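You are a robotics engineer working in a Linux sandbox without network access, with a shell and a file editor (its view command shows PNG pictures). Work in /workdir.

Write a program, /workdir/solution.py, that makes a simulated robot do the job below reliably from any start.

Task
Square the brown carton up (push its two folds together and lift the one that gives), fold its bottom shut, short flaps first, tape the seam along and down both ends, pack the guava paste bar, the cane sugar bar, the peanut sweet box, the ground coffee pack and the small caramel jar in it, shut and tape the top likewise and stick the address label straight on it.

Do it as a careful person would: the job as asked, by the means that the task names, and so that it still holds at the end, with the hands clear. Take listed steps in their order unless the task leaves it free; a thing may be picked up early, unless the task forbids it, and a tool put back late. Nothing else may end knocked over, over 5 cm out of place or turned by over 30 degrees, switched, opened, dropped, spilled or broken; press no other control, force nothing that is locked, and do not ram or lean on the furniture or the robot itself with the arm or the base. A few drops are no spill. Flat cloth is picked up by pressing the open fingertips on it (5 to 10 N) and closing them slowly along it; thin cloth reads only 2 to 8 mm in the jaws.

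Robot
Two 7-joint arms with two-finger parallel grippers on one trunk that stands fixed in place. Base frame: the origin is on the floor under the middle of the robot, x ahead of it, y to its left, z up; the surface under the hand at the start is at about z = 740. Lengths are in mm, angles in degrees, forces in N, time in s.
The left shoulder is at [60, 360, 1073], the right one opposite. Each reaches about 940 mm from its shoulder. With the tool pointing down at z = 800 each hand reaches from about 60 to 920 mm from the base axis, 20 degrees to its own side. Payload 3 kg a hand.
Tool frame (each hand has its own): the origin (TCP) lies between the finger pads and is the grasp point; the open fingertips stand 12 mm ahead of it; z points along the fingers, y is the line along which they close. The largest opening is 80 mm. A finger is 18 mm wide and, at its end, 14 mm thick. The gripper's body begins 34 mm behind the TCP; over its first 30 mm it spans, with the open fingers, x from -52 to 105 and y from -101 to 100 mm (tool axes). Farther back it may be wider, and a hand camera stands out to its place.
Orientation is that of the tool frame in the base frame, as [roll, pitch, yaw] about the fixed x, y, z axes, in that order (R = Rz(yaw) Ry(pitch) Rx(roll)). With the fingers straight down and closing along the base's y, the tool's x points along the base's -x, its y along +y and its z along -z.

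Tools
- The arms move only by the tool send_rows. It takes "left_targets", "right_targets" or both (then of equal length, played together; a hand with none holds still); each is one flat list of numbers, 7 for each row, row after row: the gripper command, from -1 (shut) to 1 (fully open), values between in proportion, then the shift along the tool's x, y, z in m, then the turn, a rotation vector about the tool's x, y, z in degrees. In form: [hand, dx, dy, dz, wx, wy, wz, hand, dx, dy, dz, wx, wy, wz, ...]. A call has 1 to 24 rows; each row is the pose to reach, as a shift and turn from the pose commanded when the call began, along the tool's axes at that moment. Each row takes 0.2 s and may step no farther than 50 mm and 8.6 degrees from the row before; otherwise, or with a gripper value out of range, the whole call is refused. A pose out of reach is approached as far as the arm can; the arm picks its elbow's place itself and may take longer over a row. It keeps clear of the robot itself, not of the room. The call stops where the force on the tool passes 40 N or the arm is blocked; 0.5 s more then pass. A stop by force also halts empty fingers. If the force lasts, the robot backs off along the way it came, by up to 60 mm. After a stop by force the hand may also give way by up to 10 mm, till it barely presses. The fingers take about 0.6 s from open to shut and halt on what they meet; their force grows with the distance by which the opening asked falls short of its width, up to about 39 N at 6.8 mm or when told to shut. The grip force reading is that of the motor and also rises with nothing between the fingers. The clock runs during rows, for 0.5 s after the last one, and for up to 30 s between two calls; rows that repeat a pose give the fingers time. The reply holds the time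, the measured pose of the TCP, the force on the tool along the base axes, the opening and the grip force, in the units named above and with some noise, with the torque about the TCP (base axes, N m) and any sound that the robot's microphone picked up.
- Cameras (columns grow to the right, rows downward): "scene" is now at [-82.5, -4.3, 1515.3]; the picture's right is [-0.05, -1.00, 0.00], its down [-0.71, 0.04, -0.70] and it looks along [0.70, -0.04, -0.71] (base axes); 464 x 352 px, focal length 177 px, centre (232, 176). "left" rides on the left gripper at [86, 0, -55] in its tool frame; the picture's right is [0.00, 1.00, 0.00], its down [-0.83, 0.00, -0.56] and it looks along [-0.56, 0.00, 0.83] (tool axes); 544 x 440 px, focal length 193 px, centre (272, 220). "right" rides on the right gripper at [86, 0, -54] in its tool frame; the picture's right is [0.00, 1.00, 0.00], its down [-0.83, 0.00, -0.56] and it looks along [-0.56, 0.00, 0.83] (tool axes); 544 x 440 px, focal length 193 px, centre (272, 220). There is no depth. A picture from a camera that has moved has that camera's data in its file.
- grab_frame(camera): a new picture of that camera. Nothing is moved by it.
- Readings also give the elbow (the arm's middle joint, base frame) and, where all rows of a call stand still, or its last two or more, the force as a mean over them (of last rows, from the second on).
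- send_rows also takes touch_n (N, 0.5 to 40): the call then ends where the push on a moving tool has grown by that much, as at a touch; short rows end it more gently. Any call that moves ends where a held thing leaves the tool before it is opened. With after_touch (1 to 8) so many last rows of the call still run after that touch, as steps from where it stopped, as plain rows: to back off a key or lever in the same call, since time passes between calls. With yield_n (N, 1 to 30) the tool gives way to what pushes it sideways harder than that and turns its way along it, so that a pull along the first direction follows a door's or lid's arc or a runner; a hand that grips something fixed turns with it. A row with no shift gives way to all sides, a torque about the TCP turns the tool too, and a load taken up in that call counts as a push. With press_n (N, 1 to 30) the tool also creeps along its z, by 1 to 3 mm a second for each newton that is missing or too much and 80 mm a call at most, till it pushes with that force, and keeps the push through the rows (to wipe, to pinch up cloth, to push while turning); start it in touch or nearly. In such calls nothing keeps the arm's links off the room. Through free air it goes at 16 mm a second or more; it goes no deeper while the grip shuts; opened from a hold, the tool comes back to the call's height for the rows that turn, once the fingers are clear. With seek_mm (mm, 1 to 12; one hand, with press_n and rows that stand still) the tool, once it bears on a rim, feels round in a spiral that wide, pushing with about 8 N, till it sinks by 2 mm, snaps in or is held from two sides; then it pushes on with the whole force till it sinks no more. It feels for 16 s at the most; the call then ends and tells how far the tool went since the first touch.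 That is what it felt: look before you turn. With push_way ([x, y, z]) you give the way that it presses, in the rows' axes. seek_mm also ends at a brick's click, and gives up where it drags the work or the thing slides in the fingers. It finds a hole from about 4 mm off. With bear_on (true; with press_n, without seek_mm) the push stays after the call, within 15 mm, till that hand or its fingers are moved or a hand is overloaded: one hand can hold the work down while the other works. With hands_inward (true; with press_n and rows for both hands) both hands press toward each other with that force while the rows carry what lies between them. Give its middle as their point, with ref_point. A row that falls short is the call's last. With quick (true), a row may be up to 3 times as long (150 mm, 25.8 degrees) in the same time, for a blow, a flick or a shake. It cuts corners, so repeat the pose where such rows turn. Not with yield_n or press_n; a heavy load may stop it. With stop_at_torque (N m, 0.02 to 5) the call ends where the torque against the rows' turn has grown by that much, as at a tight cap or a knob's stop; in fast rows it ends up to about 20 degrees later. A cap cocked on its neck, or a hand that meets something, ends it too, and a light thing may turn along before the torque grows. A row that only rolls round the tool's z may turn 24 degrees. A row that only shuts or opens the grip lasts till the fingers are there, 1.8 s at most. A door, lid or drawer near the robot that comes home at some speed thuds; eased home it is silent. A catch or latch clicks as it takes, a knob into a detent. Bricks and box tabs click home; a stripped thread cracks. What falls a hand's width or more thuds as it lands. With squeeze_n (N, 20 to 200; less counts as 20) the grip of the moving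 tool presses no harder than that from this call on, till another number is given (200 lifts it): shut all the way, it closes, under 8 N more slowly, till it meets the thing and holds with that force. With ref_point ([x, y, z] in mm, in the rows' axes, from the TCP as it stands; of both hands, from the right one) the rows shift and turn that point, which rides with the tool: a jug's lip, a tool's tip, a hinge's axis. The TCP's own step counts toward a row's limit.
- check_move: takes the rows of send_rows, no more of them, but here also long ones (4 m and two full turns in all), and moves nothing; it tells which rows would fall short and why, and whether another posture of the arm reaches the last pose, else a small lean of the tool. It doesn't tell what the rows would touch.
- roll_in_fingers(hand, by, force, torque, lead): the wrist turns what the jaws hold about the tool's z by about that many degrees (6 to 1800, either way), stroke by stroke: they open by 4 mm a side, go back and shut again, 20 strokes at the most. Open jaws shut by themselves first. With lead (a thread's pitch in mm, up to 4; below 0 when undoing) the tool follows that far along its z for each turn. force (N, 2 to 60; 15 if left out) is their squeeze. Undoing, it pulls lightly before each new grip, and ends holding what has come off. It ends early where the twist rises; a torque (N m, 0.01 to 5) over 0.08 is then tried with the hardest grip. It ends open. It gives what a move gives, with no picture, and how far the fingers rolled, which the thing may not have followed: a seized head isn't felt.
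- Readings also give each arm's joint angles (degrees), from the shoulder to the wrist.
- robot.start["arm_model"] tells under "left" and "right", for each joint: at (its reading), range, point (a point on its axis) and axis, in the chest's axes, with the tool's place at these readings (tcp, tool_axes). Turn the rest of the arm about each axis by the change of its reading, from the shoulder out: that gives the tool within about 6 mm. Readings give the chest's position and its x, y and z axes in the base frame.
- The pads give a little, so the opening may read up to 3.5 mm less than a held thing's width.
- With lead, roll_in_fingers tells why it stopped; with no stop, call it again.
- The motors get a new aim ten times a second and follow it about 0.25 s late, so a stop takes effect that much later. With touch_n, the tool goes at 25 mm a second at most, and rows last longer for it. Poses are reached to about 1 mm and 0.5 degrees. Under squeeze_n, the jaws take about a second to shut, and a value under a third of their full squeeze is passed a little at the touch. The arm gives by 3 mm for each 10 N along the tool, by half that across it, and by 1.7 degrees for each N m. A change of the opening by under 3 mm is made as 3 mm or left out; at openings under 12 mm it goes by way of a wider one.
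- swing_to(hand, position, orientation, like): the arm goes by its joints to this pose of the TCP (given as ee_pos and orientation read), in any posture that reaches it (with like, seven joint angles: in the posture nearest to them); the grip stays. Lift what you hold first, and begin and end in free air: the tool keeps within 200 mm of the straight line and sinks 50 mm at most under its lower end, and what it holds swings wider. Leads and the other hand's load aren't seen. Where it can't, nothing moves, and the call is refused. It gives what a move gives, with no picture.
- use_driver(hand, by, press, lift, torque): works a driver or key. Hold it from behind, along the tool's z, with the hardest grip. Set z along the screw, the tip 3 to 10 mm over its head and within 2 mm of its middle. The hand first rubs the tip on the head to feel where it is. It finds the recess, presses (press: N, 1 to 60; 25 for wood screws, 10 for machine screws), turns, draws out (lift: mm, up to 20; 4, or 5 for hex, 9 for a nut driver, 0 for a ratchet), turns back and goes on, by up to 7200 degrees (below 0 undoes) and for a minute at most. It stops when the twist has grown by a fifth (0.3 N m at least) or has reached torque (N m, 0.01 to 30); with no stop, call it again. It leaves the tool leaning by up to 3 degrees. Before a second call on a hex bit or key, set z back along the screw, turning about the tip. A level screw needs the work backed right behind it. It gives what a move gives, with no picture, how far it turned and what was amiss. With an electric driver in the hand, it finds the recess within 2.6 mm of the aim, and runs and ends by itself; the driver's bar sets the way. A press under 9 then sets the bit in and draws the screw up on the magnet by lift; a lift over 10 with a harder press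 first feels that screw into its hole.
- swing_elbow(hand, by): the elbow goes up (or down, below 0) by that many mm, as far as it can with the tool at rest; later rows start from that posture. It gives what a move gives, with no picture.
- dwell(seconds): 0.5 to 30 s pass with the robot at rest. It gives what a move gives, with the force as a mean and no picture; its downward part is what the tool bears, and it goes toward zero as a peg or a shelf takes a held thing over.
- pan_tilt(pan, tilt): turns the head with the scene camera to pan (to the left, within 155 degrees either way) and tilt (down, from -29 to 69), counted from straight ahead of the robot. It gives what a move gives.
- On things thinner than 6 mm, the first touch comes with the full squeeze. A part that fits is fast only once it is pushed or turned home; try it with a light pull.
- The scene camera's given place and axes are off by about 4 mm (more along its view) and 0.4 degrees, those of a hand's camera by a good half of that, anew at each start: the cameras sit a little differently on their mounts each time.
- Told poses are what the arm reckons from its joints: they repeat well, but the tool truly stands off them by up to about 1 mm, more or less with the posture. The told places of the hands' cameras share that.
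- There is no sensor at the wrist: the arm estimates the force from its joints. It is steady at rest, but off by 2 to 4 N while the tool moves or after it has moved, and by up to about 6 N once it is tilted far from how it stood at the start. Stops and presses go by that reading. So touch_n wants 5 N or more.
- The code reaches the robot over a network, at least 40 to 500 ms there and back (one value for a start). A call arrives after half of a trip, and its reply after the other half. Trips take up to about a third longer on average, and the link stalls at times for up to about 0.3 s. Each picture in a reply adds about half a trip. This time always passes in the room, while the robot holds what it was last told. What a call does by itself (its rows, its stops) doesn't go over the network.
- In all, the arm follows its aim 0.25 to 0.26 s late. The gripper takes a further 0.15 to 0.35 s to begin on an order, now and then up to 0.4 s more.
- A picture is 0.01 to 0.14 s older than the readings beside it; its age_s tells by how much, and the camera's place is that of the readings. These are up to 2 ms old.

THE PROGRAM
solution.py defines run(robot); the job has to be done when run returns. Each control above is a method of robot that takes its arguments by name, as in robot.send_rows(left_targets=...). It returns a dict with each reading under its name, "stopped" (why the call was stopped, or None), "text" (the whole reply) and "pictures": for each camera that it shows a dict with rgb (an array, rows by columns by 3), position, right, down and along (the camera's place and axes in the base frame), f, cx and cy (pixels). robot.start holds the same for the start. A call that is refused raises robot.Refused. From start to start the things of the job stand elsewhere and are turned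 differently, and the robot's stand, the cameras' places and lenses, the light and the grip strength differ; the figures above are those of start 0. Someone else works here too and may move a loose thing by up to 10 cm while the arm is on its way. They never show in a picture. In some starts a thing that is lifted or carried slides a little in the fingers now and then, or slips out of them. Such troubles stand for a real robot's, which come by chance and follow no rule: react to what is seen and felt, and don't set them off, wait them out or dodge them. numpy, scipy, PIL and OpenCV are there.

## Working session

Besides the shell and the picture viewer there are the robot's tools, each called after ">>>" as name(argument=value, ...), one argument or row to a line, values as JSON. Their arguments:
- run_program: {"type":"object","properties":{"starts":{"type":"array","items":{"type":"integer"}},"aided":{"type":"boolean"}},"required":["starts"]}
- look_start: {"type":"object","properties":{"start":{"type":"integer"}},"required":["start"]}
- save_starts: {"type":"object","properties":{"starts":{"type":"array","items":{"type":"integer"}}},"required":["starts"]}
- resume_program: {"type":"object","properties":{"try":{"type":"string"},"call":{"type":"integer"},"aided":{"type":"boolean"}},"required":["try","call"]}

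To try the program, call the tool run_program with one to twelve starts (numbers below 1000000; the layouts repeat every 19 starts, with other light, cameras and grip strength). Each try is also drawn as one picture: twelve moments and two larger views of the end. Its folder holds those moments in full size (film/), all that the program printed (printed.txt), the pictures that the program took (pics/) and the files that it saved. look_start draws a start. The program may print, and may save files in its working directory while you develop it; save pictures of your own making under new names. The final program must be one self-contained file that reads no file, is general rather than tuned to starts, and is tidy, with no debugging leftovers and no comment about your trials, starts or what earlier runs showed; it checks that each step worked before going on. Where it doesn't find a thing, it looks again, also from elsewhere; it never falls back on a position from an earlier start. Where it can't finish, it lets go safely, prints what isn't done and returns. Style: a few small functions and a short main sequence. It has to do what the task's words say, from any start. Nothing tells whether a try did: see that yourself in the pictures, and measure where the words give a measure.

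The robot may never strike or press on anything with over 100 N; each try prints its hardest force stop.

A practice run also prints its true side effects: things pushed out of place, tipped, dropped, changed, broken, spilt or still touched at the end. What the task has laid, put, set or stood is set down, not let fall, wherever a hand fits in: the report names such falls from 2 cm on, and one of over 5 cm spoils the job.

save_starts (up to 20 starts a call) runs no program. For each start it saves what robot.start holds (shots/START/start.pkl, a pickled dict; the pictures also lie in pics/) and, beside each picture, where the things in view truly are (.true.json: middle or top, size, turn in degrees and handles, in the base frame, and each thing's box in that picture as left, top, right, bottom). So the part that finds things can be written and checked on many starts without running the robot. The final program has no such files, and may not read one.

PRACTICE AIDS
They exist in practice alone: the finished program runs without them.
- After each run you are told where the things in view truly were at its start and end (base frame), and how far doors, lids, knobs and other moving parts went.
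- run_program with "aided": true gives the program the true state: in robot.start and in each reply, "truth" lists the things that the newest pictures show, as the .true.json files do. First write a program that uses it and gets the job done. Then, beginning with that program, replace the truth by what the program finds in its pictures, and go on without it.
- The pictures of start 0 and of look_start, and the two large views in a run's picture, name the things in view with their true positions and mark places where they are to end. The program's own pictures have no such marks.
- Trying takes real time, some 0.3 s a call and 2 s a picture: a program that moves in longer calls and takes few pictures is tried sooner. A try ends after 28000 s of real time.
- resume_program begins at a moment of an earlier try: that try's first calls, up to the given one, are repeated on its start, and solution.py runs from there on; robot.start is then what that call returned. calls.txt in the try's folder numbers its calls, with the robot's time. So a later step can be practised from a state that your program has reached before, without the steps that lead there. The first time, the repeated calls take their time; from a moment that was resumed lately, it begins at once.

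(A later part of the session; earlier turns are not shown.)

```bash
cd /workdir/dev; ls; wc -l p/*.py
```

```text
bld.py
bx.sh
col.py
cst.py
dbg.py
e1.py
e10.py
e11.py
e12.py
e13.py
e14.py
e15.py
e16.py
e2.py
e3.py
e4.py
e5.py
e6.py
e7.py
e8.py
e8tape.py
e9.py
ed.py
ev.py
f1.sh
fake.py
fl.py
fp.py
geo.py
kin.py
last.sh
lay.json
ld.py
lg.sh
lib0.py
log.txt
mk.sh
mklay.py
mont.py
p
p_106
p_109
p_117
p_119
pk.py
plan.py
ps.py
sh.sh
show.sh
slips.py
sq.py
t1.py
t10.py
t11.py
t12.py
t13.py
t2.py
t20.py
t21.py
t22.py
t23.py
t24.py
t3.py
t4.py
t5.py
t6.py
t7.py
t8.py
t9.py
tail.py
tails.py
tc.py
th.py
th2.py
tp.py
tr.sh
unf.py
vis.py
vis2.py
vis3.py
vis4.py
vt1.py
vt2.py
x.py
x1.py
x_drop.py
xp.py
  290 p/a_core.py
  150 p/b_shapes.py
  142 p/c_see.py
  133 p/d_bench.py
  152 p/e_square.py
  103 p/f_flaps.py
  252 p/g_tape.py
   79 p/h_flip.py
  100 p/i_pack.py
   76 p/j_label.py
   64 p/k_main.py
 1541 total
```

```bash
cd /workdir/dev; cat p/a_*.py p/b_*.py p/c_*.py
```

```text
"""Make up a carton, pack it, tape it shut and label it with a two-armed robot.

Lengths are in mm, angles in degrees and forces in N, in the robot's base frame.
A way point is (position, rotation, jaw opening); a None or missing entry stays as it is.
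"""
from collections import namedtuple
from contextlib import suppress
from dataclasses import dataclass, replace
from functools import partial
from itertools import product

import cv2
import numpy as np
from scipy.ndimage import binary_erosion, binary_fill_holes
from scipy.spatial.transform import Rotation

X, Y, Z = np.eye(3)
TABLE = 740.0
SIDES = {"left": 1, "right": -1}
SHOULDERS = {hand: np.array([60.0, 360 * side, 1073]) for hand, side in SIDES.items()}
RESTS = {hand: np.array([620.0, 330 * side, 1100]) for hand, side in SIDES.items()}


class Failed(Exception):
    """A step did not work."""


class Slipped(Failed):
    """The thing in the jaws has left them."""


def require(condition, complaint):
    if not condition:
        raise Failed(complaint)


# ---------------------------------------------------------------- geometry

def vec(*values):
    return np.array(values, float)


def unit(v):
    return v / np.linalg.norm(v)


def cs(angle):
    return np.cos(np.radians(angle)), np.sin(np.radians(angle))


def heading(yaw):
    return vec(*cs(yaw), 0)


def bearing(v):
    return np.degrees(np.arctan2(v[1], v[0]))


def turn(axis, angle):
    return cv2.Rodrigues(axis * np.radians(angle))[0]


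def frame(z, x):
    """Axes with that z, and x as near to the given one as it can be."""
    z = unit(z)
    x = unit(x - z * (x @ z))
    return np.column_stack([x, np.cross(z, x), z])


def down(camera, pitch=0.0, roll=0.0):
    """Fingers down, the camera toward a level direction and raised by pitch."""
    c, s = cs(pitch)
    return turn(camera, roll) @ frame(s * camera - c * Z, camera)


def raised(point, height):
    return (point[0] + height * Z, *point[1:])


def steps(start, end, step):
    return np.linspace(start, end, int(np.ceil(abs(end - start) / step)) + 1)


def roomiest(options, clearance, enough):
    """The first option that leaves room enough, else the one that leaves most."""
    tried = []
    for option in options:
        tried.append((clearance(option), option))
        if tried[-1][0] >= enough:
            break
    return max(tried, key=lambda result: result[0])[1]


# ---------------------------------------------------------------- the arms

class Linkage:
    """An arm's joints, after the robot's own model of them."""

    def __init__(self, start, hand):
        model, chest = start["arm_model"][hand], vec(*start["chest position"])
        self.hand, self.zero, self.axes = hand, vec(*model["at"]), np.array(model["axis"], float)
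        self.points, self.tcp, self.tool = model["point"] + chest, model["tcp"] + chest, np.transpose(model["tool_axes"])
        self.low, self.high = np.transpose(model["range"])
        self.low[3] = 30  # the elbow is as good as stretched there
        self.low[4], self.high[4] = -105, 105  # farther on, the wrist has flipped over

    def forward(self, angles):
        """The tool's pose, and how each joint moves it."""
        R, shift, points, axes = np.eye(3), np.zeros(3), [], []
        for point, axis, angle in zip(self.points, self.axes, angles - self.zero):
            points.append(R @ point + shift)
            axes.append(R @ axis)
            R = turn(axes[-1], angle) @ R
            shift = points[-1] - R @ point
        p = R @ self.tcp + shift
        return p, R @ self.tool, np.vstack([np.cross(axes, p - points).T / 300, np.transpose(axes)])

    def reach(self, angles, p, R):
        """Joint angles near the given ones that give a pose, and how far they keep from their ends."""
        for _ in range(20):
            there, axes, jacobian = self.forward(angles)
            error = np.r_[(p - there) / 300, cv2.Rodrigues(R @ axes.T)[0].ravel()]
            if np.linalg.norm(error) < 0.004:
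                return angles, np.minimum(angles - self.low, self.high - angles).min()
            push = np.linalg.solve(jacobian @ jacobian.T + 0.001 * np.eye(6), error)
            angles = angles + np.degrees(jacobian.T @ push) * min(1, 0.4 / np.linalg.norm(error))
        return angles, -90

    def usual(self, p, R, swivel=0):
        """Roughly the joint angles for a pose with the elbow up, or swivelled aside."""
        azimuth = -SIDES[self.hand] * bearing(p - 200 * R[:, 2] - SHOULDERS[self.hand])
        last = azimuth + SIDES[self.hand] * bearing(-R[:, 0])
        return vec(azimuth - 0.7 * swivel, 25, swivel, 105, 0, 60, (last + 225) % 360 - 225)

    def posture(self, ways):
        """The joint angles in which to begin these way points, and how far they then keep from their ends."""
        def trial(swivel):
            results = [(self.usual(*ways[0][:2], swivel), 90)]
            for way in ways:
                results.append(self.reach(results[-1][0], *way[:2]))
            return results[1][0], min(margin for _, margin in results)

        return roomiest(map(trial, (0, 35, -35)), lambda result: result[1], 20)


class Arms:
    """Leads the hands through way points and keeps the newest readings."""

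    def __init__(self, robot):
        self.robot, self.last, self.sounds, self.fallen = robot, robot.start, [], False
        self.linkage = {hand: Linkage(robot.start, hand) for hand in SIDES}
        self.aim = {hand: (*self.pose(hand), 0 if self.last[hand + "_finger_force"] > 8
                           else self.width(hand)) for hand in SIDES}

    def pose(self, hand):
        angles = self.last[hand + "_orientation"]
        return (vec(*self.last[hand + "_ee_pos"]),
                Rotation.from_euler("xyz", angles, degrees=True).as_matrix())

    def force(self, hand):
        return vec(*self.last[hand + "_force"])

    def width(self, hand):
        return min(80.0, self.last[hand + "_width"])

    def call(self, tool, hands, **arguments):
        """Use a tool that moves. True if it ended at a touch that was asked for."""
        self.last = getattr(self.robot, tool)(**arguments)
        text, stopped = self.last["text"], self.last["stopped"] or ""
        for line in text.splitlines():
            if line.startswith("heard:"):
                self.sounds += line[6:].replace(",", " ").split()
        for hand in hands:
            self.aim[hand] = (*self.pose(hand), self.aim[hand][2])
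        if "left the tool" in stopped:
            self.fallen = True
            raise Slipped("it slipped out of the fingers")
        if "as much as was asked" in stopped:
            return True
        require(not stopped, stopped)
        require("out of reach" not in text, "a pose was out of reach")
        return False

    def play(self, paths, **options):
        """Send way points, one for each row, as one call."""
        before = dict(self.aim)
        for hand, path in paths.items():
            origin, axes, _ = before[hand]
            options[hand + "_targets"] = [round(float(value), 6) for p, R, opening in path for value in (
                opening / 40 - 1, *axes.T @ (p - origin) / 1000,
                *Rotation.from_matrix(axes.T @ R).as_rotvec(degrees=True))]
            self.aim[hand] = path[-1]
        if self.call("send_rows", paths, **options):
            return True
        for hand, path in paths.items():
            p, R, opening = path[-1]
            there, force = self.pose(hand)[0], self.force(hand)
            if "press_n" in options:
                way = before[hand][1] @ options.get("push_way", Z)
                self.aim[hand] = (there + way * max(0, -force @ way) / 2.7, R, opening)
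            elif np.linalg.norm(there - p) < 15 and (
                    np.linalg.norm(p - before[hand][0]) < 60 or np.linalg.norm(force) > 5):
                self.aim[hand] = path[-1]
        return False

    def move(self, left=None, right=None, step=35.0, swivel=7.5, **options):
        """Go through way points in straight lines, step and swivel being the most for a row."""
        goals = {hand: way if isinstance(way, list) else [way]
                 for hand, way in (("left", left), ("right", right)) if way is not None}
        paths = {hand: [self.aim[hand]] for hand in goals}
        for i in range(max(map(len, goals.values()))):
            legs = {}
            for hand, way in goals.items():
                start, given = paths[hand][-1], (*way[min(i, len(way) - 1)], None, None)
                p, R, opening = (old if new is None else new for old, new in zip(start, given))
                legs[hand] = (start, p - start[0], Rotation.from_matrix(start[1].T @ R).as_rotvec(), opening)
            rows = int(np.ceil(max(max(1, np.linalg.norm(shift) / step, np.degrees(np.linalg.norm(spin)) / swivel)
                                   for _, shift, spin, _ in legs.values()) - 1e-6))
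            for (hand, (start, shift, spin, opening)), k in product(legs.items(), np.arange(1, rows + 1) / rows):
                paths[hand].append((start[0] + k * shift, start[1] @ Rotation.from_rotvec(k * spin).as_matrix(), opening))
        return any(self.play({hand: path[i:i + 24] for hand, path in paths.items()}, **options)
                   for i in range(1, len(paths[hand]), 24))

    def shift(self, hand, by, **options):
        return self.move(**{hand: (self.aim[hand][0] + by,)}, **options)

    def grip(self, hand, opening):
        self.move(**{hand: [(None, None, opening)] * 5})

    def press(self, hand, force, way, rows=8, **options):
        """Creep along a direction until the hand pushes with that force."""
        self.move(**{hand: [self.aim[hand]] * rows}, **self.pushing(hand, force, way), **options)

    def rub(self, hand, by, force, way, **options):
        """Shift the hand while it pushes along another direction."""
        self.shift(hand, by, **self.pushing(hand, force, way), **options)

    def pushing(self, hand, force, way):
        return dict(press_n=force, push_way=(self.aim[hand][1].T @ way).tolist())

    def withdraw(self, hand):
        """Go up and over to the hand's own side, as far as the arm gets without turning the hand."""
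        p = self.aim[hand][0]
        nearer = p - 40 * unit((p - SHOULDERS[hand]) * (1, 1, 0)) * (p[2] > 900)
        height = np.clip(p[2] + 100, 1080, max(1200, p[2]))
        for place in (nearer, RESTS[hand]):
            with suppress(Failed):
                self.move(**{hand: (vec(*place[:2], height),)}, step=20)

    def swing(self, hand, position, rotation, like=None):
        """Go to a pose in free air by the joints, if need be by way of the hand's resting place."""
        def go(p, R, posture=None):
            posture = self.linkage[hand].usual(p, R) if posture is None else vec(*posture)
            self.call("swing_to", [hand], hand=hand, position=p.tolist(), like=posture.tolist(),
                      orientation=Rotation.from_matrix(R).as_euler("xyz", degrees=True).tolist())

        try:
            go(position, rotation, like)
        except self.robot.Refused:
            self.withdraw(hand)
            go(RESTS[hand], down(-X))
            go(position, rotation, like)

    def carry(self, hand, position, rotation):
        """Go to a pose in a straight line if the joints allow it, else up and round by the joints."""
        p, R, _ = self.aim[hand]
        angles, spin = vec(*self.last[hand + "_joint angles"]), cv2.Rodrigues(R.T @ rotation)[0]
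        for k in np.linspace(0, 1, 9)[1:]:
            angles, margin = self.linkage[hand].reach(angles, p + k * (position - p), R @ cv2.Rodrigues(k * spin)[0])
            if margin < 8:
                self.move(**{hand: lifted(self.aim[hand])})
                self.swing(hand, position + 120 * Z, rotation)
                break
        self.move(**{hand: (position, rotation)})

    def lower(self, hand, position):
        """Go down to a place, or until the load stands on something."""
        for _ in range(4):
            height = self.aim[hand][0][2]
            if not self.move(**{hand: (position,)}, step=5, touch_n=10) or self.aim[hand][0][2] > height - 3:
                return

    def elbow(self, hand, height):
        self.call("swing_elbow", [], hand=hand, by=float(height - self.last[hand + "_elbow"][2]))

    def park(self, *hands):
        for hand in hands or SIDES:
            self.swing(hand, RESTS[hand], down(-X))


# ---------------------------------------------------------------- shapes

Block = namedtuple("Block", "middle half axes")
CORNERS = np.array(list(product((-1, 1), repeat=3)), float)


def block(middle, size, axes=np.eye(3)):
    return Block(vec(*middle), vec(*size) / 2, axes)


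def drum(middle, diameter, height):
    return [block(middle, (diameter, 0.27 * diameter, height), turn(Z, a)) for a in range(0, 180, 30)]


def placed(blocks, origin, axes):
    return [Block(origin + axes @ b.middle, b.half, axes @ b.axes) for b in blocks]


def corners(b):
    return b.middle + (CORNERS * b.half) @ b.axes.T


def skin(b, spacing=12):
    """Points spread over a block's faces."""
    grid = np.array(list(product(*(steps(-h, h, spacing) for h in b.half))))
    return b.middle + grid[np.isclose(abs(grid), b.half).any(1)] @ b.axes.T


def gap(points, blocks):
    """The least distance from points to blocks, below 0 where they enter one."""
    beyond = [abs((points - b.middle) @ b.axes) - b.half for b in blocks]
    return min(((np.linalg.norm(np.maximum(d, 0), axis=1) + np.minimum(d.max(1), 0)).min() for d in beyond),
               default=np.inf)


HAND = np.vstack([skin(b) for b in (
    block((0, 0, -72), (56, 200, 76)), block((-37, 0, -63), (30, 30, 43)),
    block((88, 0, -63), (33, 20, 43)), *drum((0, 0, -220), 96, 220)[::2])])
TABLE_TOP = block((870, 0, TABLE - 50), (700, 1600, 100))
FINGER = skin(block((0, 0, -11), (18, 14, 46)), 8)


def room(way, blocks):
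    """How far a hand keeps from blocks at these way points."""
    return min((gap(np.vstack([HAND, FINGER + (opening / 2 + 7) * Y, FINGER - (opening / 2 + 7) * Y]) @ R.T + p, blocks)
                for p, R, opening in way), default=np.inf)


def nearest_first(wanted, low, high, step=5):
    return sorted(steps(low, high, step), key=lambda value: abs(value - wanted))


Form = namedtuple("Form", "coloured solid", defaults=[()])


@dataclass(frozen=True)
class Thing:
    """A rigid thing on the table. Its form is given about a point of the table's top."""
    x: float
    y: float
    yaw: float
    form: Form

    def at(self, along, across, height):
        return vec(self.x, self.y, TABLE) + turn(Z, self.yaw) @ (along, across, height)

    def blocks(self):
        """The parts that show its colour."""
        return placed(self.form.coloured, self.at(0, 0, 0), turn(Z, self.yaw))

    def body(self):
        return placed(self.form.solid, self.at(0, 0, 0), turn(Z, self.yaw))

    def distance(self, other):
        return np.hypot(self.x - other.x, self.y - other.y)


END, SIDE, WALL, FLAP, CARD = 122.0, 86.5, 101.0, 85.0, 4.0
RIMS = {"lying": TABLE, "bottom up": TABLE + FLAP + WALL + 1, "upright": TABLE + WALL + 2}


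@dataclass(frozen=True)
class Carton:
    """The carton. Standing, u runs along its seam and w to the left of that; lying, u runs through it.

    corner is the angle between its walls. near and far (short), left and right (long) are the
    angles of the upper flaps: 0 straight up, 90 shut, below 0 spread outward.
    """
    x: float
    y: float
    yaw: float
    stance: str
    corner: float = 90.0
    near: float = 0.0
    far: float = 0.0
    left: float = 0.0
    right: float = 0.0

    @property
    def u(self):
        return heading(self.yaw)

    @property
    def w(self):
        return heading(self.yaw + 90)

    @property
    def across(self):
        """From the middle to the left wall's middle."""
        return SIDE * heading(self.yaw + self.corner)

    def at(self, u, w, z):
        """A point by its place from the middle of the rim (lying: of the table under the carton)."""
        return vec(self.x, self.y, RIMS[self.stance] + z) + u * self.u + w * self.w

    def blocks(self):
        across = heading(self.corner)
        depth = WALL + (0 if self.stance == "upright" else FLAP)
        parts = [block((0, 0, 2 - depth), (2 * END, 2 * SIDE, CARD))] if self.stance == "upright" else []
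        for foot, along, half, sunk, angle in (
                (-END * X, across, SIDE, CARD, self.near), (END * X, -across, SIDE, CARD, self.far),
                (SIDE * across, X, END, 0, self.left), (-SIDE * across, -X, END, 0, self.right)):
            wall = frame(Z, along)
            flap = turn(along, angle) @ wall
            parts += [block(foot - depth / 2 * Z, (2 * half, CARD, depth), wall),
                      block(foot - sunk * Z + FLAP / 2 * flap[:, 2], (2 * half - 6, CARD, FLAP), flap)]
        if self.stance == "lying":
            return placed(parts, self.at(-WALL / 2, 0, 4 + SIDE * across[1]), frame(-self.u, -self.w))
        return placed(parts, self.at(0, 0, 0), turn(Z, self.yaw))


def bar(length, width, height):
    return [block((0, 0, height / 2), (length, width, height))]


GUN, LABEL = "tape gun", "address label"
COFFEE, PEANUT, GUAVA = "ground coffee pack", "peanut sweet box", "guava paste bar"
CANE, JAR = "cane sugar bar", "small caramel jar"
GOODS = {COFFEE: (95, 52, 38), PEANUT: (90, 45, 34), GUAVA: (95, 48, 32), CANE: (85, 50, 28), JAR: (52, 52, 60)}
HANDLE = block((4, 0, 29), (124, 22, 28))
PAPER = block((0, 0, 75), (114, 76, 0.4))
GUN_BODY = [HANDLE, *drum((129.5, 29.5, 29), 108, 58), block((155, -15, 29), (180, 54, 58))]
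GUN_ON_PLATE = Form([HANDLE, *drum((129.5, 29.5, 56), 76, 4)], GUN_BODY)
GUN_UPSET = Form([block((0, 0, 23), (114, 22, 28)), block((130, -53, 52), (48, 18, 4))],
                 placed(GUN_BODY, 58 * Z, turn(X, 180)))
FORMS = {**{name: [Form(bar(*GOODS[name]), bar(*GOODS[name]))] for name in (COFFEE, PEANUT, GUAVA)},
         CANE: [Form([block((0, 0, 26), (85, 50, 4))], bar(*GOODS[CANE]))],
         JAR: [Form(drum((0, 0, 56), 50, 8), drum((0, 0, 30), 52, 60))],
         GUN: [GUN_ON_PLATE, GUN_UPSET],
         LABEL: [Form([PAPER], [PAPER, block((26, 0, 37.5), (118, 120, 75))])]}
# ---------------------------------------------------------------- seeing

def above(value, level, width):
    return np.clip((value - level) / width, -1, 1)


def both(*tests):
    return np.min(tests, axis=0)


def surround(image):
    """The median over a wide patch about each pixel."""
    return cv2.medianBlur(np.uint8(np.clip(40 * image + 20.5, 0, 255)), 151) / 40 - 0.5


def is_yellow(red, yellow, light):
    """Gloss and overexposure make it paler and greener."""
    return both(above(yellow - red, 0.3, 0.12), above(red + 0.3 * (yellow + light), -0.12, 0.06),
                above(yellow + 0.3 * light, 0.27, 0.1))


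COLOURS = {
    "card": lambda red, yellow, light: both(above(yellow - 0.35 * red, 0.09, 0.05), above(red, -0.06, 0.05)),
    GUN: lambda red, yellow, light: both(above(red, 0.55, 0.15), above(-yellow, -0.3, 0.1)),
    LABEL: lambda red, yellow, light: both(above(light, 0.3, 0.2), above(-yellow, -0.1, 0.05)),
    GUAVA: lambda red, yellow, light: both(above(red - 0.6 * surround(red), 0.3, 0.15), above(-yellow, -0.25, 0.1)),
    CANE: lambda red, yellow, light: both(above(light, 0.28, 0.15), above(red - yellow, -0.34, 0.08), above(-red, -0.2, 0.08)),
    COFFEE: lambda red, yellow, light: both(above(-red, 0.16, 0.08), above(yellow, -0.02, 0.05), above(-light, -0.3, 0.1)),
    PEANUT: is_yellow,
    JAR: is_yellow,
}


class View:
    """A hand camera's picture as redness, yellowness and lightness, counted from those of the table."""

    def __init__(self, picture):
        self.picture = picture
        rgb = cv2.GaussianBlur(np.float32(picture["rgb"]), (0, 0), 0.6)
        r, g, b = np.log(rgb[:int(picture["cy"] + 0.25 * picture["f"])] + 4).transpose(2, 0, 1)
        self.tints = np.dstack([r - g, g - b, (r + g + b) / 3])
        for far, side in ((880, 540), (1220, 720)):
            table = self.sample(self.tints, plane(TABLE, 10, far, side), np.nan).reshape(-1, 3)
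            table = table[np.isfinite(table[:, 0])]
            if len(table) > 400:
                break
        dull = table[:, 0] + table[:, 1]
        self.tints[..., :2] -= np.median(table[dull <= np.percentile(dull, 40), :2], axis=0)
        self.tints[..., 2] -= surround(self.tints[..., 2])

    def project(self, points):
        """Columns and rows, whole numbers being the pixels' middles."""
        p = self.picture
        right, low, depth = ((points - p["position"]) @ vec(*p[axis]) for axis in ("right", "down", "along"))
        scale = p["f"] / np.maximum(depth, 1)
        return np.stack([p["cx"] - 0.5 + right * scale, p["cy"] - 0.5 + low * scale], -1)

    def sample(self, image, points, outside=0.0):
        return cv2.remap(image, np.float32(self.project(points)), None, cv2.INTER_LINEAR, borderValue=(outside,) * 3)

    def evidence(self, colour):
        """From -1 to 1 for each pixel: how well it has that colour, print and creases aside."""
        found = np.float32(COLOURS[colour](*self.tints.transpose(2, 0, 1)))
        found = cv2.morphologyEx(found, cv2.MORPH_CLOSE, np.ones((3, 3) if colour == "card" else (7, 7)))
        inside = binary_erosion(binary_fill_holes(found > 0))
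        return np.where(inside, np.float32(1), found)


def plane(height, spacing, far, side=720):
    """A grid over the table from its near edge on, at a height."""
    x, y = np.meshgrid(np.arange(520, far, spacing), np.arange(-side, side, spacing), indexing="ij")
    return np.dstack([x, y, np.full(x.shape, height)])


def outline(shape, polygons):
    mask = np.zeros(shape, np.uint8)
    for points in polygons:
        cv2.fillConvexPoly(mask, cv2.convexHull(np.int32(np.clip(points, -1e4, 1e4) * 16)), 1, shift=4)
    return mask


Cover = namedtuple("Cover", "score area thing")


def fit(views, colour, *guesses, **strides):
    """Adjust the named fields of a thing until its outline covers its colour in all views.

    Of several guesses the first counts, unless a later one comes out clearly better.
    Gives the thing and the share of its outline that has the colour.
    """
    maps = [cv2.resize(view.evidence(colour), None, fx=2, fy=2) for view in views]

    def cover(thing):
        points = np.array([corners(b) for b in thing.blocks()])
        masks = [outline(image.shape, 2 * view.project(points) + 0.5) for view, image in zip(views, maps)]
        areas = [cv2.countNonZero(mask) for mask in masks]
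        return Cover(sum(cv2.mean(image, mask)[0] * area for image, mask, area in zip(maps, masks, areas)),
                     sum(areas), thing)

    def climb(thing, scales):
        best = cover(thing)
        for scale in scales:
            for _ in range(12):
                before = best
                for (name, stride), sign in product(strides.items(), (scale, -scale)):
                    moved = replace(best.thing, **{name: getattr(best.thing, name) + sign * stride})
                    best = max(best, cover(moved), key=lambda result: result.score)
                if best is before:
                    break
        return best

    rough = [climb(guess, (1, 1 / 2, 1 / 4)) for guess in guesses]
    best = max(rough, key=lambda result: result.score + 0.015 * result.area * (result is rough[0]))
    best = climb(best.thing, (1 / 8, 1 / 16, 1 / 32))
    return best.thing, (1 + best.score / max(best.area, 1)) / 2


def search(view, colour, form, yaws, hidden=(), far=970.0, spacing=4):
    """Slide a form over the table at these yaws: where it fits its colour best, and how well."""
    shape = form.coloured
    grid = plane(TABLE + max(corners(b)[:, 2].max() for b in shape), spacing, far)
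    found = np.maximum(view.evidence(colour), 0)
    found[outline(found.shape, [view.project(corners(b)) for b in hidden]) > 0] = 0
    found = view.sample(found, grid)
    reach = int(max(np.linalg.norm(corners(b)[:, :2], axis=1).max() for b in shape) / spacing) + 5
    best = (-np.inf, None)
    for yaw in yaws:
        inner = outline((2 * reach + 1,) * 2, [corners(b)[:, 1::-1] / spacing + reach
                                               for b in placed(shape, np.zeros(3), turn(Z, yaw))])
        ring = cv2.dilate(inner, np.ones((7, 7))) - inner
        score = cv2.filter2D(found, -1, inner / inner.sum() - 1.3 * ring / ring.sum(), borderType=cv2.BORDER_CONSTANT)
        if score.max() > best[0]:
            best = (score.max(), Thing(*grid.reshape(-1, 3)[score.argmax(), :2], yaw, form))
    return best[1], best[0]


def left_edge(view):
    """How far to the left the table's own colour goes."""
    strip = plane(TABLE, 8, 900)
    tints = np.median(view.sample(view.tints, strip, 1.0), axis=0)
    other = (abs(tints) @ (1, 1, 0.4) > 0.22) & (strip[0, :, 1] > 400)
    return strip[0, other, 1].min(initial=720)
```

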